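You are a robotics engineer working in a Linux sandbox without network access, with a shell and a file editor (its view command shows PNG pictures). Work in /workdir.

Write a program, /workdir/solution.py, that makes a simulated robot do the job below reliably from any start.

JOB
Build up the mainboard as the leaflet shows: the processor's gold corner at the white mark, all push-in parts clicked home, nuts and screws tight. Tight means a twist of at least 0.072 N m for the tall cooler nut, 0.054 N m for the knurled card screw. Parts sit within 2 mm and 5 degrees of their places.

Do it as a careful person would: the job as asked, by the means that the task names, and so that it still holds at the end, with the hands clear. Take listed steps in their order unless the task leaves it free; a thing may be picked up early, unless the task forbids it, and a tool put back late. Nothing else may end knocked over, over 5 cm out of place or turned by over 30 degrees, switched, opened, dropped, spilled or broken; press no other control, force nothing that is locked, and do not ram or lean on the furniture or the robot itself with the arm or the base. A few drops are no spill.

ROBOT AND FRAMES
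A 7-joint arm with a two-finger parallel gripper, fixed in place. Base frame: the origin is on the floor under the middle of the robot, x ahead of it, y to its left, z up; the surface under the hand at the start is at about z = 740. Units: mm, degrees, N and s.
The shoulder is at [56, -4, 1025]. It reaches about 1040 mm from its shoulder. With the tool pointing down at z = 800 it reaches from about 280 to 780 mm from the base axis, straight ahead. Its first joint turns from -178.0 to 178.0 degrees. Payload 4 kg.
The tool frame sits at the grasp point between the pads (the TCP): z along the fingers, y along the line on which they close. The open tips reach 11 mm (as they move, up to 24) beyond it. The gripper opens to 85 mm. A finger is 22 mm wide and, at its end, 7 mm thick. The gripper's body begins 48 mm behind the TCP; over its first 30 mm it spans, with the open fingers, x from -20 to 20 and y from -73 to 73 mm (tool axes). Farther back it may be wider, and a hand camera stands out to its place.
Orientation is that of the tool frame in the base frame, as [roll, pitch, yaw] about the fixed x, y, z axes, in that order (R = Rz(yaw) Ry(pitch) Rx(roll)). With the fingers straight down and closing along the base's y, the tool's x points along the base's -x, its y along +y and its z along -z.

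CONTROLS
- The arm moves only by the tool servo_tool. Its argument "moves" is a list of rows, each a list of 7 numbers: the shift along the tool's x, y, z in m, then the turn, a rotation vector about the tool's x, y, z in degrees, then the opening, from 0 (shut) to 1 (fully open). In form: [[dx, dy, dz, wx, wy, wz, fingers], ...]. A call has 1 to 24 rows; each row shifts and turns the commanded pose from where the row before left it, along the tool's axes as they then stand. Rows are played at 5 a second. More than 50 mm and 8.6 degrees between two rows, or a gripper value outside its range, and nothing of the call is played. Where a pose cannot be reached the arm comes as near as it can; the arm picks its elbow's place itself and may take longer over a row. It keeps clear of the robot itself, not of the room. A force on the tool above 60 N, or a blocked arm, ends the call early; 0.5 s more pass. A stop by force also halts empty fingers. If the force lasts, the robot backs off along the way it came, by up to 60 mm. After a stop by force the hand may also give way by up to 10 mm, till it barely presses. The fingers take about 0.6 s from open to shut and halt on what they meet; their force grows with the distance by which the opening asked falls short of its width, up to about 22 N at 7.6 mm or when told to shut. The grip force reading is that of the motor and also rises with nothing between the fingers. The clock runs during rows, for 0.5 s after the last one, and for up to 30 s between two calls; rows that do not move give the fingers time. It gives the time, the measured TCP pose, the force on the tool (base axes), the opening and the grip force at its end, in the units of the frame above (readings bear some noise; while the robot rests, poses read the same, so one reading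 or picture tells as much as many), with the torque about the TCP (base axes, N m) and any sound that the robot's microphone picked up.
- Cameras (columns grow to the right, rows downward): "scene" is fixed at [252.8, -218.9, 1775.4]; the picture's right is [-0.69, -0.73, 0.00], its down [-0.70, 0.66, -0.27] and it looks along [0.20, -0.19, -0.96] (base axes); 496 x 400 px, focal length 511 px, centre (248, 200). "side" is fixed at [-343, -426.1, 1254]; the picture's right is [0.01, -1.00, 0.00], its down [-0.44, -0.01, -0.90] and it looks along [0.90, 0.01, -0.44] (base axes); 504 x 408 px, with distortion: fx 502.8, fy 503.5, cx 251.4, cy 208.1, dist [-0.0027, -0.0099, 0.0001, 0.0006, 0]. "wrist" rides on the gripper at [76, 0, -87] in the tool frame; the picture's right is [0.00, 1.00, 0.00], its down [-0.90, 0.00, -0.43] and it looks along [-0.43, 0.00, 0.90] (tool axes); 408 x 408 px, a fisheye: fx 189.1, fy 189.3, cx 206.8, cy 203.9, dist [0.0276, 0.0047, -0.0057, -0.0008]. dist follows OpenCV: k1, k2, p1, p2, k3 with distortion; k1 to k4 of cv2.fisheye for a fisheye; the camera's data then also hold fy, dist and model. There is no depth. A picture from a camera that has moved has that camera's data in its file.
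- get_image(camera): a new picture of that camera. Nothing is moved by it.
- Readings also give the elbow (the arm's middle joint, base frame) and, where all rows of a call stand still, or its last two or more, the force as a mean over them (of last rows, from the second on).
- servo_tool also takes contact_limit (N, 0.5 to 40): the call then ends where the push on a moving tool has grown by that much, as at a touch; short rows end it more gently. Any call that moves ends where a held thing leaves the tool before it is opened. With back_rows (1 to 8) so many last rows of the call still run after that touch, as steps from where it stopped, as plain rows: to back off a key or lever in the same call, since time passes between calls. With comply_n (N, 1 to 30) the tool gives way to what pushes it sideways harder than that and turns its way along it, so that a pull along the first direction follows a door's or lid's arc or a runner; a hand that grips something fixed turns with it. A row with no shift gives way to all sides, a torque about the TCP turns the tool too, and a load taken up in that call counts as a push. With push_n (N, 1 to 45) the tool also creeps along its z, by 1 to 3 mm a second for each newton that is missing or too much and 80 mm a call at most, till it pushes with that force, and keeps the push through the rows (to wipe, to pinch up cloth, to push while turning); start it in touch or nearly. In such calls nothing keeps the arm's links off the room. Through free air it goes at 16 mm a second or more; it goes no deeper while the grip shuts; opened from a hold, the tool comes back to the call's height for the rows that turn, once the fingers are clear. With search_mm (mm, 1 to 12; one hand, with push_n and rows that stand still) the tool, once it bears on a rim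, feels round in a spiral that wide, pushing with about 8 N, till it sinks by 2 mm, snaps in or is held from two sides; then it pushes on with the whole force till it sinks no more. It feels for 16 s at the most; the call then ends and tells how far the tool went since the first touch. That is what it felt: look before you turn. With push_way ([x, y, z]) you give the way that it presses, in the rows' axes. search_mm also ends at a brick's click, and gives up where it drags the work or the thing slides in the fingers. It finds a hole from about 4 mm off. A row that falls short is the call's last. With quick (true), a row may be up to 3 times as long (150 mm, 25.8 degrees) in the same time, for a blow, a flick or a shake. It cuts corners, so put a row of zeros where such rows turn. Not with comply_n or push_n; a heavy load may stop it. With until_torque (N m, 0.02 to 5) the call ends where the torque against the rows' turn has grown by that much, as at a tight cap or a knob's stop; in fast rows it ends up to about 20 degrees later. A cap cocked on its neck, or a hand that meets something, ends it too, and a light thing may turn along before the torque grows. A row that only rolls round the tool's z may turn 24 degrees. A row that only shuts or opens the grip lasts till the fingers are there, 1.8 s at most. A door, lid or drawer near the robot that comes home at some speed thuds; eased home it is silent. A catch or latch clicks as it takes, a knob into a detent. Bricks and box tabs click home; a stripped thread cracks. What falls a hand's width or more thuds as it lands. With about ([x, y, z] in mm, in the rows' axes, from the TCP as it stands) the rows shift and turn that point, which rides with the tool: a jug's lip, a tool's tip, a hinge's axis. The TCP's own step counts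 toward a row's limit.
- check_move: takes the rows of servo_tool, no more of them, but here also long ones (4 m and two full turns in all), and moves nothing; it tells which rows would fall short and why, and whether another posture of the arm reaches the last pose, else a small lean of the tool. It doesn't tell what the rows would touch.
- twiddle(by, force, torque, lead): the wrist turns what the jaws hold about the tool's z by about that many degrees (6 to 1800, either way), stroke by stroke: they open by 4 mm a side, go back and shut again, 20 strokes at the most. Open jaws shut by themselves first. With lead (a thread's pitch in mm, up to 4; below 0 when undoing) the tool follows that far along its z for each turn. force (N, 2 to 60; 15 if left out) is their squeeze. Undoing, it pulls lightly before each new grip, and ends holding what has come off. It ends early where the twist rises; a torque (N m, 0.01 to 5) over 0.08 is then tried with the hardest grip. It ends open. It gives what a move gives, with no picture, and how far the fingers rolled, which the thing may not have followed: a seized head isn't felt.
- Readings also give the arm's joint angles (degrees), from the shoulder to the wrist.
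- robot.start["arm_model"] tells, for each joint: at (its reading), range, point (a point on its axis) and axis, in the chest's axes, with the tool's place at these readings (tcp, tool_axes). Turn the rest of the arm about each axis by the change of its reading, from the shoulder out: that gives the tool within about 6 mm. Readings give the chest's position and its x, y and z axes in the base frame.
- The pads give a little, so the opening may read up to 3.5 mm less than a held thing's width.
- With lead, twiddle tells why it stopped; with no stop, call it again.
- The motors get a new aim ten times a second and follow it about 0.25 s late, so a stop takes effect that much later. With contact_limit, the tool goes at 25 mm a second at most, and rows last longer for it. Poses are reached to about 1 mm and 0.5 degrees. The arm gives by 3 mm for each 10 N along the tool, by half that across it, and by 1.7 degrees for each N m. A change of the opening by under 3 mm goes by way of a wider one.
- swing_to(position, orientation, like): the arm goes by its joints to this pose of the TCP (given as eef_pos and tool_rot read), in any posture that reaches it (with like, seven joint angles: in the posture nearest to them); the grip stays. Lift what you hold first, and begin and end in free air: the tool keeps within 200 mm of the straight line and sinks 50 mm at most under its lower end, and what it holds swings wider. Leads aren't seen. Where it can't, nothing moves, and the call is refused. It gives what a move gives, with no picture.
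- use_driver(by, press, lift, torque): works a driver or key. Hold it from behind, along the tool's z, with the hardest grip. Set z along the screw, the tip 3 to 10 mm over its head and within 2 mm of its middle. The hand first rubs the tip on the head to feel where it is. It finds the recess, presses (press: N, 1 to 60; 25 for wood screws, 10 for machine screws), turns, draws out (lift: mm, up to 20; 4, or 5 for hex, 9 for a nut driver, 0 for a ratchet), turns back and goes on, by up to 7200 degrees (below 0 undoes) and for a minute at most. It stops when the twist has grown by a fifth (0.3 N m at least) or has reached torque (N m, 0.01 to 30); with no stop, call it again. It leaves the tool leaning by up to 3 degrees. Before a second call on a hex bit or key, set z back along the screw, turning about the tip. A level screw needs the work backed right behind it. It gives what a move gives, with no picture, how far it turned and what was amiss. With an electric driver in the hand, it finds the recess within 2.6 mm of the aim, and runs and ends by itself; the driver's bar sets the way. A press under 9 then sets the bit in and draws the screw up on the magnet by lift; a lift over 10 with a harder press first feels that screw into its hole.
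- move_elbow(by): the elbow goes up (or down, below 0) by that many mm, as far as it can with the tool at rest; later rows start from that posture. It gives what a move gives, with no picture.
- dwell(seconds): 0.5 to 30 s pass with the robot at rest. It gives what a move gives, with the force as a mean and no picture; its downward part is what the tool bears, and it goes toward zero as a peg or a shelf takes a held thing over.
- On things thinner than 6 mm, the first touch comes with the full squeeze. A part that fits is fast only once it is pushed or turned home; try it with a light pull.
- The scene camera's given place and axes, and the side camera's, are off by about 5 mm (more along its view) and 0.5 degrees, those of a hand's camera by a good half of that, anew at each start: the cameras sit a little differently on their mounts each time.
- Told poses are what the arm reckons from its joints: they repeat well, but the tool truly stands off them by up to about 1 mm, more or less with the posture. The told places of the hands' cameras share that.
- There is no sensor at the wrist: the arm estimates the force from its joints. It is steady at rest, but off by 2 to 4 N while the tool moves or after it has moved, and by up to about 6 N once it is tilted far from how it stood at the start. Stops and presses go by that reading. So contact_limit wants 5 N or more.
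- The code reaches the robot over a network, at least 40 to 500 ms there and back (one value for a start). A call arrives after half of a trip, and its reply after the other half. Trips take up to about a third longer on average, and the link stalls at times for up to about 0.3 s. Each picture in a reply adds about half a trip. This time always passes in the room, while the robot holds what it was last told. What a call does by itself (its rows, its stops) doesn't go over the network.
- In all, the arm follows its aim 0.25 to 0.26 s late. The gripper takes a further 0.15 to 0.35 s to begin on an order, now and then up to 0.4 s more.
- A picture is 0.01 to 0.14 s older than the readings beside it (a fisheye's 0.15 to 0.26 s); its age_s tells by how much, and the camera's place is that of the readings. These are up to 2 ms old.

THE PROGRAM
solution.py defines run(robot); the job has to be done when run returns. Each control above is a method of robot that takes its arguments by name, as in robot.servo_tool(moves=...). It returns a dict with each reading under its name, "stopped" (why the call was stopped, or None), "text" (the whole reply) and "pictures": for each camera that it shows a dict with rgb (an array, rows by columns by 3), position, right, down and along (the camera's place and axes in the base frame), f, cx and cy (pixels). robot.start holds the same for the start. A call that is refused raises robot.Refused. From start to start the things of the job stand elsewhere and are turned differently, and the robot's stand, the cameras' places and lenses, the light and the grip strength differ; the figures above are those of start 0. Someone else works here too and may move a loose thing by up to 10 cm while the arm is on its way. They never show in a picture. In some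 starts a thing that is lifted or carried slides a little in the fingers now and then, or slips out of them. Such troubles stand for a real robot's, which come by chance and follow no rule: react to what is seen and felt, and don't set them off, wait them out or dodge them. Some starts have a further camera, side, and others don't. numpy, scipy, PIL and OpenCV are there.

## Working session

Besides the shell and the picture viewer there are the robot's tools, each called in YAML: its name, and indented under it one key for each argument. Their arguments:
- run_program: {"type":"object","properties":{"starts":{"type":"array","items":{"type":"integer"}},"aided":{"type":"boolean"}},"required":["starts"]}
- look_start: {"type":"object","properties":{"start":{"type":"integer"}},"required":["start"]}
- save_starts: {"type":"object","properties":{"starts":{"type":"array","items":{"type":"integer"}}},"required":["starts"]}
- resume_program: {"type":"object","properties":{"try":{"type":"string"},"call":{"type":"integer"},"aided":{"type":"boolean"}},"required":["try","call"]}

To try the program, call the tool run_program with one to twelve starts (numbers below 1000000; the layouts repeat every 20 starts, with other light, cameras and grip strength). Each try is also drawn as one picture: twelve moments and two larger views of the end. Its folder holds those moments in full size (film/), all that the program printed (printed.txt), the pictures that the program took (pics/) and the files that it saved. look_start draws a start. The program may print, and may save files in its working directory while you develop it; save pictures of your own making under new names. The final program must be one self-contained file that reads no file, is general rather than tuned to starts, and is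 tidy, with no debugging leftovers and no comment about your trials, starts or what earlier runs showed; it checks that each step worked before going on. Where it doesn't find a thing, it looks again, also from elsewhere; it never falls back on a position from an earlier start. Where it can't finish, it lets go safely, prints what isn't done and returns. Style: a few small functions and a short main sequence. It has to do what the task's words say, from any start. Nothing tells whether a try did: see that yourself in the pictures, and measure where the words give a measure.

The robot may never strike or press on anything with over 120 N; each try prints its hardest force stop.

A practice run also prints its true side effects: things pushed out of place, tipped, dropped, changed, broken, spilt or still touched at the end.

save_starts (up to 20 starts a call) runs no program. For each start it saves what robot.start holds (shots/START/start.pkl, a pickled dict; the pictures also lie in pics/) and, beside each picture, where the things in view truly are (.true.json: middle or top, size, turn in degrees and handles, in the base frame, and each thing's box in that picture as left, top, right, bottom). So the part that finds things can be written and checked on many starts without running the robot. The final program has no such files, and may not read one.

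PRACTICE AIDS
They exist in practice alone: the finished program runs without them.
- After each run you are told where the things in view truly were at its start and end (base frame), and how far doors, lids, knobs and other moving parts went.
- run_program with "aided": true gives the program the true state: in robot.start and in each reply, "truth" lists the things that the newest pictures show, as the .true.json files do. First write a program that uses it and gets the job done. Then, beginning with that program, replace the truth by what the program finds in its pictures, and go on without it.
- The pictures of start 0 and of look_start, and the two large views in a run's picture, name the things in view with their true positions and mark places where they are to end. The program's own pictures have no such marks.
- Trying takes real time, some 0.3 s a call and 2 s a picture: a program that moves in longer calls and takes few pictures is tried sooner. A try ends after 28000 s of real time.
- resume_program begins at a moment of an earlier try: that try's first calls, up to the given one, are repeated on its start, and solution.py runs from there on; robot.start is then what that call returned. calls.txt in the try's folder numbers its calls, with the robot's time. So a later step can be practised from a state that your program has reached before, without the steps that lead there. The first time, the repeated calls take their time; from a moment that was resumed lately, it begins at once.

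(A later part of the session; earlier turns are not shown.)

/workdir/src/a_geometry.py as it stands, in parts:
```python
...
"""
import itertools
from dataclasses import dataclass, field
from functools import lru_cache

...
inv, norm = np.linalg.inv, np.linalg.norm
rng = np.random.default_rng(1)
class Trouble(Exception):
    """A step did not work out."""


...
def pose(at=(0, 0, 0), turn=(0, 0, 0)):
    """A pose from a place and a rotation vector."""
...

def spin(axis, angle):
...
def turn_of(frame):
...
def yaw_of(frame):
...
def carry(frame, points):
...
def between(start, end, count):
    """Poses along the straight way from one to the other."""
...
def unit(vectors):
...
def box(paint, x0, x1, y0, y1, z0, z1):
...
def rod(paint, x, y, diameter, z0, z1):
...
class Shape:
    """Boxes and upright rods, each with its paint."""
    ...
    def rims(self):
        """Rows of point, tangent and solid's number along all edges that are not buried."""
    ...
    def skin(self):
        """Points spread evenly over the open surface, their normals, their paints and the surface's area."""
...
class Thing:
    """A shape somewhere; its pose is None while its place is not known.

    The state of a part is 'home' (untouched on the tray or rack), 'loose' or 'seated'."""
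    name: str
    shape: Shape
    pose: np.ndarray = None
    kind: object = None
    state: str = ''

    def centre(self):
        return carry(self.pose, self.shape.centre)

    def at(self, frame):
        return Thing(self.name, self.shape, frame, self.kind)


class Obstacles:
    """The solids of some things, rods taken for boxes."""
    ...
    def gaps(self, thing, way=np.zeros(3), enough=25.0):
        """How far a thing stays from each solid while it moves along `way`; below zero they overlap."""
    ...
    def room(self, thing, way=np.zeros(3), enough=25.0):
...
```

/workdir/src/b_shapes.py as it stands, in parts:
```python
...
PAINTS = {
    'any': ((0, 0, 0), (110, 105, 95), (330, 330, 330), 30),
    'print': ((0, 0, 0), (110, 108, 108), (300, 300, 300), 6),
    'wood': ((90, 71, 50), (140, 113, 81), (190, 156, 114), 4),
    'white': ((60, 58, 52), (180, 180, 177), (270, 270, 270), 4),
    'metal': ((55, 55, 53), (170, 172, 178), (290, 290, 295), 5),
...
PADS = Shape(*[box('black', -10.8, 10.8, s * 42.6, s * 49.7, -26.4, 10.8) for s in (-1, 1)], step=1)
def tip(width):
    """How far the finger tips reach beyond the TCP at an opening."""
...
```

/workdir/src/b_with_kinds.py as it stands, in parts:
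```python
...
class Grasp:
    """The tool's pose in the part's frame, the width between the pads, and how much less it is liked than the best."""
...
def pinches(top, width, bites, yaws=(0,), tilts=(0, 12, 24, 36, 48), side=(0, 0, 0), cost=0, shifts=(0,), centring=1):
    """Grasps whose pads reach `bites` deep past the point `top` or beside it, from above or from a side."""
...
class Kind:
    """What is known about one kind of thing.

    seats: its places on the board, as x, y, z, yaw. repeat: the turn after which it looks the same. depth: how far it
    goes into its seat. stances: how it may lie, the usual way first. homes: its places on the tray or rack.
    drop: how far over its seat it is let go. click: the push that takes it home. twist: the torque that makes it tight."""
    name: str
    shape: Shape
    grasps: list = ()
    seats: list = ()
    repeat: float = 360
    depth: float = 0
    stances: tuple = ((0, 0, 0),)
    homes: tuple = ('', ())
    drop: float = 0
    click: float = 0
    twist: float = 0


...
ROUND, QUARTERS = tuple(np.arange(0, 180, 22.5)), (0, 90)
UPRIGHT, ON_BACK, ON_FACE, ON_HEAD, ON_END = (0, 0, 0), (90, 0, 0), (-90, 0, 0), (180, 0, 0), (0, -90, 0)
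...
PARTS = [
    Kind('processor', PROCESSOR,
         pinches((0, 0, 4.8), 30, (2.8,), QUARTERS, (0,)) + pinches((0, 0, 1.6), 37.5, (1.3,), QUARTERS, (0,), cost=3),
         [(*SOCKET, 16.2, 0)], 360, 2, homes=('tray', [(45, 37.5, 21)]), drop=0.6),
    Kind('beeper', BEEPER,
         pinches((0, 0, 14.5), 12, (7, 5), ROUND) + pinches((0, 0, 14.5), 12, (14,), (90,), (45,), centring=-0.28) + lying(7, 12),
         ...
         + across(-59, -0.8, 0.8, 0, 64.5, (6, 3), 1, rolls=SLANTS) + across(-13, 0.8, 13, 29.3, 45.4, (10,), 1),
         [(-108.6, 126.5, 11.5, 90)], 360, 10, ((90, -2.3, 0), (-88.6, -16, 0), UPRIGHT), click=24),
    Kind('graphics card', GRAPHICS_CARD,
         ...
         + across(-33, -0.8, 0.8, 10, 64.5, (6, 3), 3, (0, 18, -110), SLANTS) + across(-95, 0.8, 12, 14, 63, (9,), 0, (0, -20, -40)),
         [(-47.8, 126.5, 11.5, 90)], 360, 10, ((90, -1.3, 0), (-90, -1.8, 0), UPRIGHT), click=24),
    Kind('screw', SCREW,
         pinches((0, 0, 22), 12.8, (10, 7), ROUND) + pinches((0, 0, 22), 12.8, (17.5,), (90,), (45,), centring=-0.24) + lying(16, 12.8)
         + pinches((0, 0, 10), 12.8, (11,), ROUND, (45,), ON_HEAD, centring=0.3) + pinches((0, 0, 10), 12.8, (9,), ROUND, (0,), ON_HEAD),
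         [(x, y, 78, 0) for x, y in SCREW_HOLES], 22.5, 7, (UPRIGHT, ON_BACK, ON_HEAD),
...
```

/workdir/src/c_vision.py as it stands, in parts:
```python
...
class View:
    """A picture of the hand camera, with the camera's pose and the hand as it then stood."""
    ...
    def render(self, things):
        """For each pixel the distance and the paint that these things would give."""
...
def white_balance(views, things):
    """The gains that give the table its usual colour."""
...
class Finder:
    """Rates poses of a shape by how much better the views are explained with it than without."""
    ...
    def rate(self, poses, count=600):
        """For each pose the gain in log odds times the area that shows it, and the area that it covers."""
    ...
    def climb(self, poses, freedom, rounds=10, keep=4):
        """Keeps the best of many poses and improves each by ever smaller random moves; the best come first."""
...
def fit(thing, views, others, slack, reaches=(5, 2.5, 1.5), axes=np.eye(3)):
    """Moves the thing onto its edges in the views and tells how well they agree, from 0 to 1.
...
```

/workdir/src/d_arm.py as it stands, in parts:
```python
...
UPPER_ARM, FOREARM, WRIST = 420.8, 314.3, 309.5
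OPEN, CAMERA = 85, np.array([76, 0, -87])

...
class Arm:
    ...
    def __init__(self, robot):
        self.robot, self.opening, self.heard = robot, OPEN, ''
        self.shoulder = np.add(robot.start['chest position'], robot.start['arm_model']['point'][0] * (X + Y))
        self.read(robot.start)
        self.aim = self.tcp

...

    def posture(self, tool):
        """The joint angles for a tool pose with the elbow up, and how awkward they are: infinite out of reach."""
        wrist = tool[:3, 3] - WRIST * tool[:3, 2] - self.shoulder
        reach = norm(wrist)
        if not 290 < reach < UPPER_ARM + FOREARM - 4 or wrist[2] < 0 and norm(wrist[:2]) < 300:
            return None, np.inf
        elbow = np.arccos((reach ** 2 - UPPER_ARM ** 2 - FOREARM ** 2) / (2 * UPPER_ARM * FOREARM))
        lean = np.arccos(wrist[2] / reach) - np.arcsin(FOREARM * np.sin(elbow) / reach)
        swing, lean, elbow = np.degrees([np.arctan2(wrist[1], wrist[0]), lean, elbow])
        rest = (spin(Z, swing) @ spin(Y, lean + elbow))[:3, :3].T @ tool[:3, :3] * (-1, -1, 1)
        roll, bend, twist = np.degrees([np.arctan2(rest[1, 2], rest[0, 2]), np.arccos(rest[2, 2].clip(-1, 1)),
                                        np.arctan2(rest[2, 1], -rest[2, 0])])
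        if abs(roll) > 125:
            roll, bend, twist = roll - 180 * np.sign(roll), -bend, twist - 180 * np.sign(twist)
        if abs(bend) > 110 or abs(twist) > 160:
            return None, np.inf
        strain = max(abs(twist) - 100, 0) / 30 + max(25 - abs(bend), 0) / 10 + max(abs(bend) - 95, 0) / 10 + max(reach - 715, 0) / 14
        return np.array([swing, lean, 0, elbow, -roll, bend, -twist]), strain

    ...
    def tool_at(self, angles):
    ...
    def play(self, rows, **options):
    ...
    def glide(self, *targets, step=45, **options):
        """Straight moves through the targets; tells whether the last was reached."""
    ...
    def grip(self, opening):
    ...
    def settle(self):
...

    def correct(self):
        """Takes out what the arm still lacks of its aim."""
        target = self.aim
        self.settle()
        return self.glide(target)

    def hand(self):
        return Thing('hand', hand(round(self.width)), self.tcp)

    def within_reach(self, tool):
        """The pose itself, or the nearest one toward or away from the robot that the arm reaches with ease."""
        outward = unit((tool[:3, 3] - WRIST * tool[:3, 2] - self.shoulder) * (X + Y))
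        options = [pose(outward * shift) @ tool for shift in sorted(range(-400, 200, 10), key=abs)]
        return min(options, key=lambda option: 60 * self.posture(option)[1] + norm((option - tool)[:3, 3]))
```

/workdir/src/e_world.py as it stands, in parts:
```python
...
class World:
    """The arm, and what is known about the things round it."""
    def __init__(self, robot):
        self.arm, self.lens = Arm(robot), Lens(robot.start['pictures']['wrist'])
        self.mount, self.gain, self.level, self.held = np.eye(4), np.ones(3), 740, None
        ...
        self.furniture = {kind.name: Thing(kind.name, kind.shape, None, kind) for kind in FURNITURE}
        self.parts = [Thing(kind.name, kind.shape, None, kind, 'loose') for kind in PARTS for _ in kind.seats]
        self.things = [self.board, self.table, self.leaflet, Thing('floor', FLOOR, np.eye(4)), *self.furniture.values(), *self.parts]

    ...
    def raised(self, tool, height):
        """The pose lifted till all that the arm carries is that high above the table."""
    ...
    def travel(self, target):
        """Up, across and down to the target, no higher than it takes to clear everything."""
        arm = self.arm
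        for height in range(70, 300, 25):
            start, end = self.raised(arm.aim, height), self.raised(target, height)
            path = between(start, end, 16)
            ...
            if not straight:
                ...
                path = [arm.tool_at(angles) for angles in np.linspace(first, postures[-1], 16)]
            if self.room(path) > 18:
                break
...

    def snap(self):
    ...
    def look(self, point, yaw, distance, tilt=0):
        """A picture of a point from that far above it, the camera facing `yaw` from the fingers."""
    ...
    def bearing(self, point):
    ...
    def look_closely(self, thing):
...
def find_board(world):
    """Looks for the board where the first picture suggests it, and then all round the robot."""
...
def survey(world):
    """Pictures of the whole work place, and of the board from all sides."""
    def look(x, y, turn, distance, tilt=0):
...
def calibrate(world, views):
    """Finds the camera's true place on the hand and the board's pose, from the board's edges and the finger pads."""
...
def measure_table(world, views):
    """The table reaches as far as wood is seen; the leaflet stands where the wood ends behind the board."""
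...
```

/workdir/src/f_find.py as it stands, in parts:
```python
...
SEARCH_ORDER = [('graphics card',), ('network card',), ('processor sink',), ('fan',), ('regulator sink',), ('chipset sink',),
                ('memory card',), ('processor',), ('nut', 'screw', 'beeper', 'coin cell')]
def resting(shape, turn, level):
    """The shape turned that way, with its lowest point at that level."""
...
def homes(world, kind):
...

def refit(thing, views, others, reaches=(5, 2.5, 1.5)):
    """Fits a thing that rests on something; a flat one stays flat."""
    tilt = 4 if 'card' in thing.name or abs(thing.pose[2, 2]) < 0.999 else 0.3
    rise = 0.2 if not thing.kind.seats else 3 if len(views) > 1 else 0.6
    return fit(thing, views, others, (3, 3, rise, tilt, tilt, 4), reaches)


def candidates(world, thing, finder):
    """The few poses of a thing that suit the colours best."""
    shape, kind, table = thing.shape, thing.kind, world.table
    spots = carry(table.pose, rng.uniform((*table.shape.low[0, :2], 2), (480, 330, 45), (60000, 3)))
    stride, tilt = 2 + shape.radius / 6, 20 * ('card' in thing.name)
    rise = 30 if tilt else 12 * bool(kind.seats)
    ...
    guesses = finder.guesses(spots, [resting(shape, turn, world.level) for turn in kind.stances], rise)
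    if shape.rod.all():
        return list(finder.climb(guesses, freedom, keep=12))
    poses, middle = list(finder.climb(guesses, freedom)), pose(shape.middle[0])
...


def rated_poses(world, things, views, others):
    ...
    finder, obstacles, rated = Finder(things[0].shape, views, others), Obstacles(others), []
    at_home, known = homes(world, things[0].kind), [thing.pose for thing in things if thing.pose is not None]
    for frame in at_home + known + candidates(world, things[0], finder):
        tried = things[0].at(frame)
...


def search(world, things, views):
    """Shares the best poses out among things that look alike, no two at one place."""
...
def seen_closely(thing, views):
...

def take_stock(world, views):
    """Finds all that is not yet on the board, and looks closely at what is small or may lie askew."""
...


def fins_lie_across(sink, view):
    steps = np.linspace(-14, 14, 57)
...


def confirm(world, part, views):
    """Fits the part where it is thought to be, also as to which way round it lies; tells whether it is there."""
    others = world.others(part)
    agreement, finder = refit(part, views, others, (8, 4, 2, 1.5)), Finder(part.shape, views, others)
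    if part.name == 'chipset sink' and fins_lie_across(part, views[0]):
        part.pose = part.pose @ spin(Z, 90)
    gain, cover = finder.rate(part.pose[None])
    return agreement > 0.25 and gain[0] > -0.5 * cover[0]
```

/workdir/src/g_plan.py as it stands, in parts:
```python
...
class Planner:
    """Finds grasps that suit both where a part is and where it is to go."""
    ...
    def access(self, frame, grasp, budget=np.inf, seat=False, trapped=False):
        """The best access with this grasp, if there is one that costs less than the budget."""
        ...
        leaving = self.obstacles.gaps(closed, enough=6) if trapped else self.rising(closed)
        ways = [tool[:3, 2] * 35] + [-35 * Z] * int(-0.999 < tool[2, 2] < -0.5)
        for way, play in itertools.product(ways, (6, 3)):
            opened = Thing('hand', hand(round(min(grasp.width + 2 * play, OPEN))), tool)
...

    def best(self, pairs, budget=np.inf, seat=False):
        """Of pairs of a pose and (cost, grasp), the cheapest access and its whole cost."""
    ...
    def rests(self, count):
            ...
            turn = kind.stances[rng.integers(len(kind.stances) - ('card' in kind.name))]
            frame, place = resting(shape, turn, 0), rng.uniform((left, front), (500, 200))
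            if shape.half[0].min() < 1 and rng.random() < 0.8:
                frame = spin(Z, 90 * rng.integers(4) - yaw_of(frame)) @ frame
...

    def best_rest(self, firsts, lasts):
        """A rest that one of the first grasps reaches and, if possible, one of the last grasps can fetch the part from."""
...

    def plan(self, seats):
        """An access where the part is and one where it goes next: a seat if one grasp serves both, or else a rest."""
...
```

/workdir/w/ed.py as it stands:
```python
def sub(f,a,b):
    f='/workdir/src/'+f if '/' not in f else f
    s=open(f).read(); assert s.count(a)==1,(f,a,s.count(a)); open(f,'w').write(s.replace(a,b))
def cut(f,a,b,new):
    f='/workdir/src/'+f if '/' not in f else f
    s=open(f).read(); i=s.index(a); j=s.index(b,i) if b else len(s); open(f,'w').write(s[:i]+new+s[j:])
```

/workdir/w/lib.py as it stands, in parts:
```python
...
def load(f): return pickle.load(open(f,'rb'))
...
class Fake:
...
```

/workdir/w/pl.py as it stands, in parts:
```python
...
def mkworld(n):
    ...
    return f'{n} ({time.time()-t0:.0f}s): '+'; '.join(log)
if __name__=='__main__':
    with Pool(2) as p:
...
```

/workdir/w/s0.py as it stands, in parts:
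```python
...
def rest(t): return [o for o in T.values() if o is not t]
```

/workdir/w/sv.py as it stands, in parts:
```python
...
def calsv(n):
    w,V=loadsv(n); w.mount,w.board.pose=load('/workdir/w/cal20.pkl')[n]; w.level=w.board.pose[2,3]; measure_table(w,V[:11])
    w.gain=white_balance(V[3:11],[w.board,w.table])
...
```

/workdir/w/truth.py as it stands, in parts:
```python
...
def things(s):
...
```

```bash
cd /workdir/w
python3 - <<'EOF'
from ed import *
sub('a_geometry.py','import itertools\n','import itertools\nimport re\n')
sub('a_geometry.py','''    """A step did not work out."""
''','''    """A step did not work out."""
''')
sub('a_geometry.py',"""is 'home' (untouched on the tray or rack), 'loose' or 'seated'.""","""is 'home' (untouched on the tray or rack), 'loose', 'lost' (it may have fallen) or 'seated'.""")
# kinds
sub('b_with_kinds.py','''    drop: how far over its seat it is let go. click: the push that takes it home. twist: the torque that makes it tight."""''',
'''    click: the push that latches it. middle: the x at which a finger presses on it. twist: the torque that makes it tight."""''')
sub('b_with_kinds.py','''    drop: float = 0
    click: float = 0
''','''    click: float = 0
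    middle: float = 0
''')
sub('b_with_kinds.py',", drop=0.6)",")")
sub('b_with_kinds.py',"((90, -2.3, 0), (-88.6, -16, 0), UPRIGHT), click=24)","((90, -2.3, 0), (-88.6, -16, 0), UPRIGHT), click=24, middle=-59)")
sub('b_with_kinds.py',"((90, -1.3, 0), (-90, -1.8, 0), UPRIGHT), click=24)","((90, -1.3, 0), (-90, -1.8, 0), UPRIGHT), click=24, middle=-89)")
sub('b_with_kinds.py',"""         + pinches((0, 0, 10), 12.8, (11,), ROUND, (45,), ON_HEAD, centring=0.3)""","""         + pinches((0, 0, 22), 12.8, (10,), ROUND, (3,), cost=2)
         + pinches((0, 0, 10), 12.8, (11,), ROUND, (45,), ON_HEAD, centring=0.3)""")
# arm
sub('d_arm.py',"OPEN, CAMERA = 85, np.array([76, 0, -87])","OPEN, EMPTY, CAMERA = 85, 0.7, np.array([76, 0, -87])")
cut('d_arm.py','''        self.robot, self.opening, self.heard''','''    def posture''','''        self.robot, self.opening, self.latched = robot, OPEN, False
        self.shoulder = np.add(robot.start['chest position'], robot.start['arm_model']['point'][0] * (X + Y))
        self.read(robot.start)
        self.aim = self.tcp

    def read(self, reply):
        self.reply, self.width, self.force = reply, reply['grip_width'], np.array(reply['ft_force'])
        self.tcp = pose(reply['eef_pos'])
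        self.tcp[:3, :3] = Rotation.from_euler('xyz', reply['tool_rot'], degrees=True).as_matrix()
        for sound in re.findall('snap|pop', ' '.join(re.findall('heard:.*', reply['text']))):
            self.latched = sound == 'snap'
        if 'left the tool' in str(reply.get('stopped')):
            raise Trouble('the part slipped out of the hand')

''')
cut('d_arm.py','''    def correct(self):''','''    def hand(self):''','''    def correct(self):
        """Takes out what the arm still lacks of its aim."""
        target = self.aim
        self.settle()
        if norm((self.tcp - target)[:3, 3]) > 0.5:
            self.glide(target)

    def push(self, force, **options):
        down = (-Z @ self.tcp[:3, :3]).tolist()
        self.play([[0, 0, 0, 0, 0, 0, float(self.opening / OPEN)]] * 6, push_n=force, push_way=down, **options)
        self.aim = self.tcp

    def ease(self, idle):
        """Gives way till the force is back at what it read in free air."""
        self.settle()
        axes = self.tcp[:3, :3]
        if norm(self.force - idle) > 3:
            self.glide(pose(axes @ ((self.force - idle) @ axes * (0.15, 0.15, 0.3))) @ self.aim)

''')
# world
sub('e_world.py',"range(70, 300, 25)","range(50, 300, 15)")
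sub('e_world.py',"self.room(path) > 18","self.room(path) > 15")
# find
cut('f_find.py','def refit(','def candidates(','''def refit(thing, views, others, reaches=(5, 2.5, 1.5)):
    """Fits a thing that rests on something; a flat one stays flat."""
    if thing.state == 'home':
        return fit(thing, views, others, (0.3, 0.3, 0.1, 0.05, 0.05, 0.3), reaches[-2:])
    tilt = 4 if 'card' in thing.name or abs(thing.pose[2, 2]) < 0.999 else 0.3
    rise = 0.2 if not thing.kind.seats else 3 if len(views) > 1 else 0.6
    return fit(thing, views, others, (3, 3, rise, tilt, tilt, 4), reaches)


''')
sub('f_find.py',"20 * ('card' in thing.name)","20 * ('card' in thing.name or thing.state == 'lost')")
sub('f_find.py',"""    if shape.rod.all():
        return list(finder.climb(guesses, freedom, keep=12))""","""    if shape.rod.all():
        return list(finder.climb(guesses, freedom, keep=12))""")
cut('f_find.py','def take_stock(','def fins_lie_across','''def send_home(world):
    for kind in PARTS:
        for part, home in zip([part for part in world.parts if part.kind is kind], homes(world, kind)):
            if part.state == 'home':
                part.pose = home


def take_stock(world, views, wanted=SEARCH_ORDER):
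    """Finds the wanted parts that are not yet on the board, and looks closely at what is small or may lie askew."""
    for thing in world.furniture.values():
        search(world, [thing], views)
        if (thing.pose[:3, 0] @ world.board.pose[:3, 0]) < 0 and thing.kind.repeat == 180:
            thing.pose = thing.pose @ spin(Z, 180)
    send_home(world)
    groups = [[part for part in world.parts if part.name in names and part.state in ('loose', 'lost')] for names in wanted]
    for group in filter(None, groups):
        search(world, group, views)
    for group in groups:
        for _ in range(4):
            doubtful = [part for part in group if part.pose is not None and not seen_closely(part, views)
                        and (part.state == 'lost' or not re.search('sink|fan', part.name))]
            if not doubtful:
                break
            for part in doubtful:
                views = views + ([] if seen_closely(part, views) else world.look_closely(part))
            search(world, group, views)


def look_round(world):
    """Finds the board, the table and all things on it."""
    views = [find_board(world), *survey(world)]
    calibrate(world, views[1:])
    measure_table(world, views)
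    world.gain = white_balance(views, [world.board, world.table])
    for view in views:
        view.correct(world.mount, world.gain)
    take_stock(world, views)


def find_again(world, part):
    """Looks for a part round where it last was, and over the whole work place."""
    point, views = np.append(part.centre()[:2], world.level + 10), []
    part.state, world.arm.opening = 'lost', OPEN
    for turn in (-90, 0, 90):
        views.append(world.look(point, world.bearing(point) + turn, 220, -20))
    take_stock(world, views + survey(world), [names for names in SEARCH_ORDER if part.name in names])
    part.state = 'loose'


''')
cut('f_find.py','def confirm(',None,'''def confirm(world, part, views):
    """Fits the part where it is thought to be, also as to which way round it lies; tells whether it is there."""
    if part.state == 'home':
        holder = world.furniture[part.kind.homes[0]]
        refit(holder, views, world.others(holder))
        send_home(world)
    others, before = world.others(part), part.pose
    agreement = refit(part, views, others, (8, 4, 2, 1.5))
    gain, cover = Finder(part.shape, views, others).rate(part.pose[None])
    if agreement < 0.2 or gain[0] < -1.2 * cover[0]:
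        part.pose = before
        return False
    if part.name == 'chipset sink' and fins_lie_across(part, views[0]):
        part.pose = part.pose @ spin(Z, 90)
    return True


''')
sub('e_world.py',"Thing(kind.name, kind.shape, None, kind, 'loose') for kind in PARTS for _ in kind.seats]","Thing(kind.name, kind.shape, None, kind, 'home' if kind.homes[0] and not kind.twist else 'loose')\n                      for kind in PARTS for _ in kind.seats]")
sub('a_geometry.py',"return Thing(self.name, self.shape, frame, self.kind)","return Thing(self.name, self.shape, frame, self.kind)")
# planner
sub('g_plan.py',"""        ways = [tool[:3, 2] * 35] + [-35 * Z] * int(-0.999 < tool[2, 2] < -0.5)
""","""        length = 35 if arm.posture(pose(35 * Z) @ tool)[1] < 3 else 20
        ways = [tool[:3, 2] * length] + [-length * Z] * int(-0.999 < tool[2, 2] < -0.5)
""")
sub('g_plan.py',"""            frame, place = resting(shape, turn, 0), rng.uniform((left, front), (500, 200))
""","""            drop = 4.5 * (kind.name == 'screw' and self.part.pose[2, 2] < -0.7)
            frame, place = resting(shape, turn, drop), rng.uniform((left, front), (500, 200))
""")
cut('g_plan.py','    def plan(self',None,'''    def destination(self, firsts, seats):
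        """An access with one of the first grasps to where the part goes next: a seat if possible, or else a rest."""
        kind, steep = self.part.kind, -0.998 if self.part.kind.twist else -0.6
        goals = [seat @ spin(Z, turn) for seat in seats for turn in np.arange(0, 360, kind.repeat)]
        put = self.best(((goal, first) for first in firsts if first[1].tool[2, 2] < steep for goal in goals), seat=True)[0]
        if not put:
            lasts = sorted(((grasp.cost, grasp) for grasp in kind.grasps if grasp.tool[2, 2] < steep), key=lambda last: last[0])
            lasts = [last for last in lasts[:50] if not goals or any(self.access(goal, last[1], 20, True) for goal in goals)]
            put = self.best_rest(firsts[:30], lasts)
        if not put:
            raise Trouble(f'there is no place to put the {kind.name} down')
        return put

    def plan(self, seats):
        """An access where the part is, and one with the same grasp where it goes next."""
        picks = {pick.grasp: pick for pick in self.picks()}
        if not picks:
            raise Trouble(f'there is no way to grasp the {self.part.name}')
        put = self.destination([(grasp.cost + pick.cost, grasp) for grasp, pick in picks.items()], seats)
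        return picks[put.grasp], put


''')
EOF
cat > ../src/h_act.py <<'EOF'
# ---------------------------------------------------------------- moving the parts

def gap_between(shape, first, second):
    return norm(carry(first, shape.marks) - carry(second, shape.marks), axis=1).max()


def bed_down(world, part):
    """Sets a part that lies on the table exactly onto it, and a round one's x axis level."""
    frame = part.pose
    if part.shape.rod.all():
        frame = frame @ spin(Z, np.degrees(np.arctan2(-frame[2, 0], frame[2, 1])))
    height = carry(frame, part.shape.hull)[:, 2].min() - world.level
    part.pose = pose(-height * Z * (height < 1.2)) @ frame


def pick_up(world, part, pick, wary):
    """Grasps and lifts the part; declines if a last look shows that it lies otherwise than planned."""
    arm = world.arm
    arm.opening = pick.opening
    world.travel(arm.within_reach(pose(30 * Z - pick.way) @ pick.tool))
    if not confirm(world, part, [world.snap()]) and wary:
        raise Trouble(f'the {part.name} is not where it was')
    if gap_between(part.shape, part.pose, pick.frame) > 3:
        return False
    change = part.pose @ inv(pick.frame)
    arm.glide(pose(-pick.way) @ change @ pick.tool)
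    arm.correct()
    arrived = arm.glide(change @ pick.tool, contact_limit=9)
    if arrived:
        arm.correct()
        arm.grip(0)
    if not arrived or abs(arm.width - pick.grasp.width) > 3 or arm.width < EMPTY:
        let_go(world, pick)
        raise Trouble(f'the hand missed the {part.name}')
    off = inv(arm.tcp) @ part.pose @ pick.grasp.tool
    world.held, part.state = (part, pose(off[:3, 3] * (X + Z), turn_of(off) * Y) @ inv(pick.grasp.tool)), 'loose'
    for tool in pick.out:
        arm.glide(change @ tool, contact_limit=20)
    arm.glide(pose(20 * Z) @ arm.aim, contact_limit=20)
    return True


def let_go(world, access):
    arm = world.arm
    arm.grip(access.opening)
    world.held = None
    arm.glide(pose(-access.way) @ arm.aim)


def look_at_held(world, view):
    """Measures how the part sits in the fingers; tells how far it has slid there."""
    (part, in_hand), tcp = world.held, world.arm.tcp
    if world.arm.width < EMPTY:
        raise Trouble(f'the {part.name} is no longer in the hand')
    for slack in ((0.6, 0.3, 0.45, 0.5, 1.5, 0.5), (1.5, 0.3, 4, 0.5, 8, 0.5)):
        part.pose = tcp @ in_hand
        agreement = fit(part, [view], world.others(part), slack, (8, 4, 2, 1.5), tcp[:3, :3])
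        slide = gap_between(part.shape, part.pose, tcp @ in_hand)
        if slide < 2 and agreement > 0.2:
            break
    if agreement < 0.2:
        return 0
    world.held = part, inv(tcp) @ part.pose
    return slide


def bring_over(world, put, seats):
    """Carries the part to just over where it goes, choosing anew if it has slid; gives the access as it is now seen."""
    arm, part = world.arm, world.held[0]
    for _ in range(4):
        height = part.kind.depth if put.seat else 4
        world.travel(arm.within_reach(pose((height + 20) * Z) @ put.frame @ inv(world.held[1])))
        view = world.snap()
        if look_at_held(world, view) < 2.5:
            break
        put = Planner(world, part, world.parts).destination([(0, Grasp(inv(world.held[1]), arm.width, 0))], seats)
    anchor = world.board if put.seat else world.furniture['tray']
    seen = anchor.at(anchor.pose)
    if norm(anchor.centre() - part.centre()) < anchor.shape.radius:
        fit(seen, [view], world.others(anchor), (1, 1, 0.3, 0.05, 0.05, 0.3), (2.5, 1.5))
    put.tool = seen.pose @ inv(anchor.pose) @ put.frame @ inv(world.held[1])
    arm.glide(pose((height + 3) * Z) @ put.tool, contact_limit=8)
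    arm.correct()
    return put


def set_down(world, part, put):
    arm = world.arm
    arm.glide(pose(0.3 * Z) @ put.tool, contact_limit=6)
    part.pose = arm.tcp @ world.held[1]
    let_go(world, put)
    if not confirm(world, part, world.look_closely(part)):
        raise Trouble(f'the {part.name} did not stay where it was put')


def press(world, part):
    """Presses a part home with the tips of the shut fingers."""
    arm, top = world.arm, (part.kind.middle, 0, part.shape.high[:2, 2].max())
    touches = [(part.pose, (grasp.cost, grasp)) for grasp in pinches(top, 0, (-3,), (90,), shifts=(0,))]
    touch = Planner(world, part, world.parts).best(touches, seat=True)[0]
    if touch:
        arm.opening = 0
        world.travel(pose(10 * Z) @ touch.tool)
        arm.correct()
        arm.glide(pose(-6 * Z) @ touch.tool, contact_limit=6)
        for force in (15, 28, 42):
            if not arm.latched:
                arm.push(force)
        arm.glide(pose(20 * Z) @ arm.aim)


def tighten(world, part):
    arm = world.arm
    for _ in range(8):
        arm.read(arm.robot.twiddle(by=720, force=15, torque=1.5 * part.kind.twist, lead=0.7))
        arm.aim = arm.tcp
        if arm.reply['stopped'] or arm.reply['fingers rolled'] < 700:
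            return True
    return False


def sits(world, part):
    """Whether close pictures show the part in its seat."""
    views, seen, board = world.look_closely(part), part.at(part.pose), world.board.at(world.board.pose)
    fit(board, views, world.others(world.board), (1, 1, 1, 0.1, 0.1, 0.2), (2.5, 1.5))
    agreement = fit(seen, views, world.others(part), (3, 3, 3, 3, 3, 4))
    off = inv(part.pose) @ world.board.pose @ inv(board.pose) @ seen.pose
    return agreement > 0.25 and norm(off[:3, 3]) < 1.8 and norm(turn_of(off)) < 2.5


def install(world, part, put):
    """Feels the part into its seat, makes it fast and checks that it is."""
    arm, kind = world.arm, part.kind
    arm.latched, idle = False, arm.force
    arm.glide(pose(-6 * Z) @ put.tool, contact_limit=6)
    if not arm.latched:
        arm.push(kind.click or 8, search_mm=4)
    arm.ease(idle)
    part.pose = put.frame
    tight = kind.twist and tighten(world, part)
    let_go(world, put)
    if kind.click and not arm.latched:
        press(world, part)
    if not (arm.latched if kind.click else tight if kind.twist else sits(world, part)):
        raise Trouble(f'the {part.name} did not go home')
    part.state = 'seated'


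def free_hand(world):
    """Lowers whatever the hand still holds till it touches, opens and rises."""
    arm = world.arm
    arm.settle()
    if world.held:
        part, in_hand = world.held
        if arm.width > EMPTY:
            arm.glide(pose((world.level - carry(arm.tcp @ in_hand, part.shape.hull)[:, 2].min()) * Z) @ arm.aim, contact_limit=6)
        part.pose, world.held = arm.tcp @ in_hand, None
        arm.grip(arm.width + 12)
    arm.glide(world.raised(arm.aim, 100))


def move(world, part, seats, chain=()):
    """Moves the part into one of the seats, by way of rests where needed; with no seats, just out of the way."""
    mishaps, wary = 0, True
    for _ in range(16):
        try:
            bed_down(world, part)
            pick, put = Planner(world, part, chain).plan(seats)
            if pick.blockers or put.blockers:
                move(world, (pick.blockers + put.blockers)[0], [], (*chain, part))
            elif pick_up(world, part, pick, wary):
                put, wary = bring_over(world, put, seats), True
                (install if put.seat else set_down)(world, part, put)
                if put.seat or not seats:
                    return
        except Trouble as trouble:
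            mishaps, wary = mishaps + 1, False
            if mishaps > 4:
                raise
            print(f'{trouble}; looking again')
            free_hand(world)
            find_again(world, part)
    raise Trouble(f'the {part.name} could not be brought to its place')


def run(robot):
    world = World(robot)
    try:
        look_round(world)
        for part, (x, y, z, yaw) in zip(world.parts, [seat for kind in PARTS for seat in kind.seats]):
            move(world, part, [world.board.pose @ pose((x, y, z), yaw * Z)])
    except (Trouble, robot.Refused) as trouble:
        print(f'Stopped: {trouble}. Not done:', ', '.join(part.name for part in world.parts if part.state != 'seated'))
    free_hand(world)
EOF
python3 - <<'EOF'
import pickle
d=pickle.load(open('/workdir/runs/011_start24/rec.pkl','rb'))
print(d['shots'][40][1]); print(d['start'].keys()); print({k:v for k,v in d['shots'][40][0].items() if k!='rgb'})
EOF
```

```text
{'stopped': None, 'text': 'clock: 350.4\neef_pos: [231.2, -371.3, 834.0]\ntool_rot: [179.9, 20.2, 16.9]\nft_force: [-0.6, 0.7, 0.5]\nmean force: [-0.45, 0.8, 0.46]\ntorque: [-0.11, 0.19, -0.02]\ngrip_width: 24.4\ngripper_force: 0.1\njoint angles: [-63.2, 36.4, -17.4, 106.1, 36.3, 53.9, 39.5]\nelbow: [167.0, -223.9, 1364.9]\nchest position: [0.0, -0.1, 1024.7]\nchest axes: [[1.0, 0.0, 0.0], [0.0, 1.0, 0.0], [0.0, 0.0, 1.0]]', 'clock': 350.4, 'eef_pos': [231.2, -371.3, 834.0], 'tool_rot': [179.9, 20.2, 16.9], 'ft_force': [-0.6, 0.7, 0.5], 'mean force': [-0.45, 0.8, 0.46], 'torque': [-0.11, 0.19, -0.02], 'grip_width': 24.4, 'gripper_force': 0.1, 'joint angles': [-63.2, 36.4, -17.4, 106.1, 36.3, 53.9, 39.5], 'elbow': [167.0, -223.9, 1364.9], 'chest position': [0.0, -0.1, 1024.7], 'chest axes': [[1.0, 0.0, 0.0], [0.0, 1.0, 0.0], [0.0, 0.0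, 1.0]]}
dict_keys(['stopped', 'text', 'clock', 'eef_pos', 'tool_rot', 'ft_force', 'torque', 'grip_width', 'gripper_force', 'joint angles', 'elbow', 'chest position', 'chest axes', 'pictures', 'arm_model'])
{'position': array([ 328.4, -341.7,  888.2]), 'right': array([ 0.2912, -0.9566,  0.0026]), 'down': array([-0.6694, -0.2018,  0.7151]), 'along': array([-0.6836, -0.21  , -0.699 ]), 'f': 189.1, 'cx': 206.8, 'cy': 203.9, 'fy': 189.3, 'dist': array([ 0.0276,  0.0047, -0.0057, -0.0008]), 'model': 'fisheye', 'age_s': 0.153}
```

```bash
cd /workdir/w; python3 - <<'EOF'
from ed import *
sub('f_find.py','''def candidates(world, thing, finder):
    """The few poses of a thing that suit the colours best."""
    shape, kind, table = thing.shape, thing.kind, world.table''','''def candidates(world, kind, finder, fallen):
    """The few poses of a thing that suit the colours best."""
    shape, table = kind.shape, world.table''')
sub('f_find.py',"20 * ('card' in thing.name or thing.state == 'lost')","20 * ('card' in kind.name or fallen)")
sub('f_find.py','''    at_home, known = homes(world, things[0].kind), [thing.pose for thing in things if thing.pose is not None]
    for frame in at_home + known + candidates(world, things[0], finder):''','''    kind, known = things[0].kind, [thing.pose for thing in things if thing.pose is not None]
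    at_home = [home for home in homes(world, kind) if all(norm((home - other.pose)[:3, 3]) > 5 for other in others)]
    for frame in at_home + known + candidates(world, kind, finder, any(thing.state == 'lost' for thing in things)):''')
EOF
cat > fake.py <<'EOF'
"""kinematic stand-in for dry runs: python3 fake.py LAYOUT [slip=name,name] [dev files]"""
import sys,os,glob,pickle,time
os.makedirs('/tmp/fk%s'%sys.argv[1],exist_ok=True); os.chdir('/tmp/fk%s'%sys.argv[1]); sys.path.insert(0,'/workdir/w')
from pl import *
class Refused(Exception): pass
class Robot:
    Refused=Refused
    def __init__(s,n,slips=(),moves=()):
        s.T=mkworld(n); s.start=dict(Fake(n).start); s.pic=s.start['pictures']['wrist']; s.arm=s.T.arm; s.tcp=s.arm.tcp; s.q=np.array(s.start['joint angles']); s.w=85.; s.held=None; s.t=0; s.slips=list(slips); s.moves=list(moves); s.r=np.random.default_rng(n); s.dist=0
        s.cam=inv(s.tcp)@View(s.pic,None,s.T.lens,np.eye(4),(1,1,1)).told; s.turned=0; s.hits=set()
        for p in s.T.parts: bed_down(s.T,p)
        s.T.leaflet.shape=Shape(box('white', -210, 210, 0, 2, 0, 300), box('white', -214, 214, 2, 130, -4, 300), step=6)
    def reply(s,stopped=None,text='',**k):
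        return dict({'stopped':stopped,'text':text,'clock':s.t,'eef_pos':s.tcp[:3,3].tolist(),'tool_rot':Rotation.from_matrix(s.tcp[:3,:3]).as_euler('xyz',degrees=True).tolist(),'ft_force':[0,0,0],'torque':[0,0,0],'grip_width':s.w,'joint angles':s.q.tolist()},**k)
    def seat(s,p):
        for x,y,z,yaw in p.kind.seats:
            S=s.T.board.pose@P(x,y,z,yaw); d=(p.pose-S)[:3,3]
            if norm(d[:2])<4 and p.pose[2,2]>.99 and d[2]<p.kind.depth+4: return S,d
        return None,None
    def check(s):
        p=s.held and s.held[0]; O=Obstacles(s.T.others(p))
        for t in [Thing('hand',hand(round(s.w)),s.tcp)]+([p] if p and s.seat(p)[0] is None else []):
            g=O.gaps(t,enough=0)
            if g.min()<-1 and (t.name,O.owner[g.argmin()].name) not in s.hits and not(t.name=='hand' and s.w<1):
                s.hits.add((t.name,O.owner[g.argmin()].name)); print(f'   !! t{s.t:.0f} {t.name} in {O.owner[g.argmin()].name} by {-g.min():.1f}')
    def put(s,tool):
        q=s.arm.posture(tool)[0]
        if q is None:
            wr=norm(tool[:3,3]-WRIST*tool[:3,2]-s.arm.shoulder)
            if wr>734: print('   !! out of reach',wr); return False
        else: s.q=q
        if s.held: s.dist+=norm((tool-s.tcp)[:2,3]); s.held[0].pose=tool@s.held[1]
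        s.tcp=tool; return True
    def drop(s,p,rad=40):
        for k in range(200):
            f=spin(Z,s.r.uniform(0,360))@resting(p.shape,p.kind.stances[s.r.integers(max(1,len(p.kind.stances)-('card' in p.name)))],s.T.level)
            f[:2,3]+=p.centre()[:2]+s.r.normal(0,rad+k,2)-carry(f,p.shape.centre)[:2]; c=carry(inv(s.T.board.pose),carry(f,p.shape.centre))
            if Obstacles(s.T.others(p,s.T.table)).room(p.at(f))>3 and c[0]>-380 and c[1]>-200 and c[1]<200 and c[0]<400: break
        p.pose=f; print(f'   ** {p.name} now at',c,f[2,:3])
    def slip(s):
        if s.held and s.held[0].name in s.slips and s.dist>60:
            p=s.held[0]; s.slips.remove(p.name); s.drop(p); s.held=None; s.w=0; return True
    def fingers(s,want):
        if s.held:
            if want>s.w+1: 
                p=s.held[0]; s.held=None; S,d=s.seat(p)
                if S is not None: print(f'   t{s.t:.0f} {p.name} released at',s.T.board.pose[:3,:3].T@d,'tilt %.1f'%np.degrees(np.arccos(min(1,p.pose[2,2]))),'yaw %.1f'%((yaw_of(inv(S)@p.pose)+p.kind.repeat/2)%p.kind.repeat-p.kind.repeat/2)); p.pose=S@spin(Z,yaw_of(inv(S)@p.pose))
                else:
                    h=carry(p.pose,p.shape.hull)[:,2].min()-s.T.level; print(f'   t{s.t:.0f} {p.name} put down {h:.1f} over the table',p.pose[2,:3])
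                    if h<8: p.pose=pose(-h*Z)@p.pose
            else: return
        if want<s.w:
            for p in s.T.parts:
                L=carry(inv(s.tcp)@p.pose,np.vstack([p.shape.skin()[0],p.shape.rims()[:,:3]])); e=tip(min(s.w,20+want))
                for _ in range(2):
                    m=(abs(L[:,0])<11)&(L[:,2]<e)&(L[:,2]>e-37)&(abs(L[:,1])<s.w/2)
                    if m.any(): e=tip(np.ptp(L[m,1]))
                if m.sum()>1 and np.ptp(L[m,1])>want:
                    s.w=np.ptp(L[m,1]); s.held=p,pose(-Y*(L[m,1].max()+L[m,1].min())/2)@inv(s.tcp)@p.pose; s.dist=0; s.turned=0; s.snapped=False; return
        s.w=want
    def servo_tool(s,moves,contact_limit=None,push_n=None,**k):
        assert 1<=len(moves)<=24; s.t+=.7; text=''
        if s.moves and not s.held and s.t>150:
            p=next(p for p in s.T.parts if p.name==s.moves[0])
            if norm((p.centre()-s.tcp[:3,3])[:2])<150: s.moves.pop(0); s.drop(p)
        for r in moves:
            assert norm(r[:3])<=.05 and norm(r[3:6])<=8.6 and 0<=r[6]<=1 and all(type(a) in(int,float) for a in r),r
            s.t+=.2; s.fingers(r[6]*85); end=s.tcp@pose(np.array(r[:3])*1000,r[3:6])
            for tool in between(s.tcp,end,int(norm(r[:3])*1000/(.5 if contact_limit else 15))+2)[1:]:
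                down=tool[2,3]<s.tcp[2,3]-.01
                if not s.put(tool): return s.reply()
                if s.slip(): return s.reply('the held thing left the tool')
                if contact_limit and down:
                    if s.held:
                        p=s.held[0]; S,d=s.seat(p)
                        if S is not None and d[2]<0: return s.reply('force','heard: snap' if 0<p.kind.click<20 else '')
                        if S is None and carry(p.pose,p.shape.hull)[:,2].min()<s.T.level-.3: return s.reply('force')
                    elif s.w<1 and Obstacles(s.T.parts).room(Thing('',hand(0),s.tcp))<0: return s.reply('force')
                if not contact_limit: s.check()
            s.check()
        if push_n and push_n>25: text='heard: snap'
        return s.reply(text=text)
    def swing_to(s,position,orientation,like):
        T=pose(position); T[:3,:3]=Rotation.from_euler('xyz',orientation,degrees=True).as_matrix(); s.t+=abs(s.q-like).max()/20+1
        for q in np.linspace(s.q,like,30):
            s.put(s.arm.tool_at(q)); s.check()
            if s.slip(): return s.reply('the held thing left the tool')
        s.put(T); return s.reply()
    def dwell(s,seconds): s.t+=seconds+.3; return s.reply()
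    def twiddle(s,by,**k):
        s.t+=58; s.turned+=by; w=s.w
        for a in range(-120,121,20):
            T=s.tcp; s.tcp=T@spin(Z,a); s.check(); s.tcp=T
        s.fingers(w+8 if s.held else w); return s.reply(**{'fingers rolled':by if s.turned<1000 else 200})
    def get_image(s,camera):
        C=s.tcp@s.cam; p=dict(s.pic,position=C[:3,3],right=C[:3,0],down=C[:3,1],along=C[:3,2]); H=Thing('hand',hand(round(s.w)),s.tcp)
        v=View(p,H,s.T.lens,s.T.mount,(1,1,1)); dep,paint=v.render(s.T.others()); col=np.array([c[1] for c in PAINTS.values()],np.float32)[paint]
        pts=np.zeros((len(dep),3)); pts[s.T.lens.free]=s.T.lens.rays@v.pose[:3,:3].T; pts=(pts*dep[:,None]).reshape(408,408,3)
        nrm=unit(np.cross(np.gradient(pts,axis=0),np.gradient(pts,axis=1))).reshape(-1,3); col*=(.72+.33*abs(nrm@unit(np.array([.2,.3,1]))))[:,None]; col[dep==0]=30
        col[(paint==1)&(dep>600)]=(150,148,140)
        col=col.reshape(408,408,3); pad=Thing('',PADS,s.tcp)
        im=cv2.GaussianBlur(col,(0,0),.7)+s.r.normal(0,2,col.shape); p['rgb']=im.clip(0,255).astype(np.uint8); s.t+=.4
        return {'pictures':{'wrist':p}}
if __name__=='__main__':
    opt=dict(a.split('=') for a in sys.argv[2:] if '=' in a); f=lambda k:[x.replace('_',' ') for x in opt.get(k,'').split(',') if x]
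    R=Robot(int(sys.argv[1]),f('slip'),f('move'))
    for a in sys.argv[2:]:
        if a.endswith('.py'): exec(compile(open('/workdir/w/'+a).read(),a,'exec'))
    t0=time.time(); run(R); print('sim %.0f s, real %.0f s'%(R.t,time.time()-t0))
EOF
export OMP_NUM_THREADS=1 OPENBLAS_NUM_THREADS=1; (timeout 550 python3 fake.py 0 > /tmp/f0.txt 2>&1 &) ; timeout 550 python3 fake.py 1 slip=fan,memory_card move=beeper > /tmp/f1.txt 2>&1; cat /tmp/f0.txt /tmp/f1.txt
```

```text
   t119 processor released at [ 0.54  0.03 -0.17] tilt 1.4 yaw 0.1
   t162 screw put down 0.3 over the table [ 0.    0.03 -1.  ]
   !! t186 network card in board by 4.7
   t199 network card put down 0.1 over the table [0.03 1.   0.  ]
   !! t225 hand in board by 3.0
   !! t225 screw in board by 8.4
   t229 screw put down 6.6 over the table [-0.    0.02 -1.  ]
   t272 coin cell released at [-0.37  0.02 -0.32] tilt 0.8 yaw -6.8
   t291 regulator sink released at [-0.37  0.1  -0.27] tilt 0.8 yaw 0.2
   t311 chipset sink released at [-0.14 -0.65 -0.23] tilt 1.8 yaw 89.5
   !! t321 memory card in rack by 4.0
   t332 memory card released at [ 0.55 -0.1  -0.05] tilt 0.7 yaw -0.1
   t363 memory card released at [-0.13 -0.2  -0.46] tilt 0.2 yaw 0.0
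   t395 memory card released at [ 0.03  0.31 -0.14] tilt 1.4 yaw 0.0
   t426 processor sink released at [ 0.08  0.   -0.09] tilt 0.2 yaw -0.0
   t517 nut released at [-0.21  0.08 -0.47] tilt 0.8 yaw -10.5
   t655 nut released at [-0.17  0.04 -0.37] tilt 1.0 yaw 7.7
   t735 fan released at [ 0.26  0.11 -0.1 ] tilt 0.1 yaw 0.1
   t767 network card released at [-0.53 -1.6  -0.09] tilt 0.6 yaw 0.3
   !! t788 graphics card in board by 3.5
   t799 graphics card released at [-0.06  0.7  -0.05] tilt 0.3 yaw 0.1
   t894 screw released at [-0.06  0.31 -0.39] tilt 0.3 yaw -3.0
the screw is not where it was; looking again
there is no way to grasp the screw; looking again
there is no way to grasp the screw; looking again
there is no way to grasp the screw; looking again
Stopped: there is no way to grasp the screw. Not done: screw
sim 1266 s, real 115 s
   t134 processor released at [ 0.52  0.36 -0.44] tilt 0.9 yaw -0.1
   ** beeper now at [158.24 -30.58   5.98] [0. 1. 0.]
the hand missed the beeper; looking again
   t271 beeper put down -0.3 over the table [-0.02 -0.    1.  ]
   t305 beeper released at [ 0.18  0.19 -0.34] tilt 0.7 yaw -8.7
   t329 coin cell released at [ 0.48 -0.14 -0.43] tilt 0.2 yaw 0.9
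   t363 regulator sink released at [-0.11  0.18 -0.43] tilt 0.4 yaw -0.2
   t401 chipset sink released at [ 0.11 -1.77 -0.44] tilt 1.7 yaw 0.6
   !! t412 memory card in rack by 4.0
   ** memory card now at [266.18  31.85   1.85] [0. 1. 0.]
the part slipped out of the hand; looking again
   t495 memory card put down 0.3 over the table [0.01 1.   0.  ]
   t536 memory card released at [ 0.34  0.12 -0.22] tilt 1.7 yaw -0.1
   t567 memory card released at [ 0.36  0.26 -0.07] tilt 0.7 yaw 0.1
   t599 memory card released at [-1.37 -0.2  -0.37] tilt 0.6 yaw 0.0
   t633 processor sink released at [ 0.13  0.07 -0.32] tilt 0.1 yaw -0.1
   t719 nut released at [-0.17 -0.02 -0.22] tilt 0.7 yaw -3.5
   t863 nut released at [ 0.63  0.07 -0.19] tilt 0.3 yaw -9.5
   t943 network card put down -0.5 over the table [ 0.03  1.   -0.  ]
   ** fan now at [-356.9    14.74   24.75] [0. 1. 0.]
the part slipped out of the hand; looking again
   t1075 fan released at [ 0.15  0.11 -0.05] tilt 0.4 yaw 0.0
   t1110 network card released at [-0.01  0.59 -0.11] tilt 0.2 yaw -0.2
   !! t1130 hand in stand by 1.4
   t1140 graphics card put down -0.1 over the table [ 0.02  1.   -0.  ]
   t1181 graphics card released at [ 0.24  0.12 -0.05] tilt 0.4 yaw 0.1
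   t1210 screw put down 4.7 over the table [ 0.    0.01 -1.  ]
   t1253 screw put down 4.8 over the table [-0.47  0.88  0.02]
   !! t1277 screw in table by 2.3
   t1295 screw put down 0.2 over the table [-0.01  0.02  1.  ]
   t1399 screw released at [-0.12  0.1  -0.27] tilt 0.9 yaw 9.2
   !! t1469 screw in tray by 7.0
   t1539 screw released at [-0.03  0.25 -0.23] tilt 0.4 yaw 7.1
sim 1601 s, real 158 s
```

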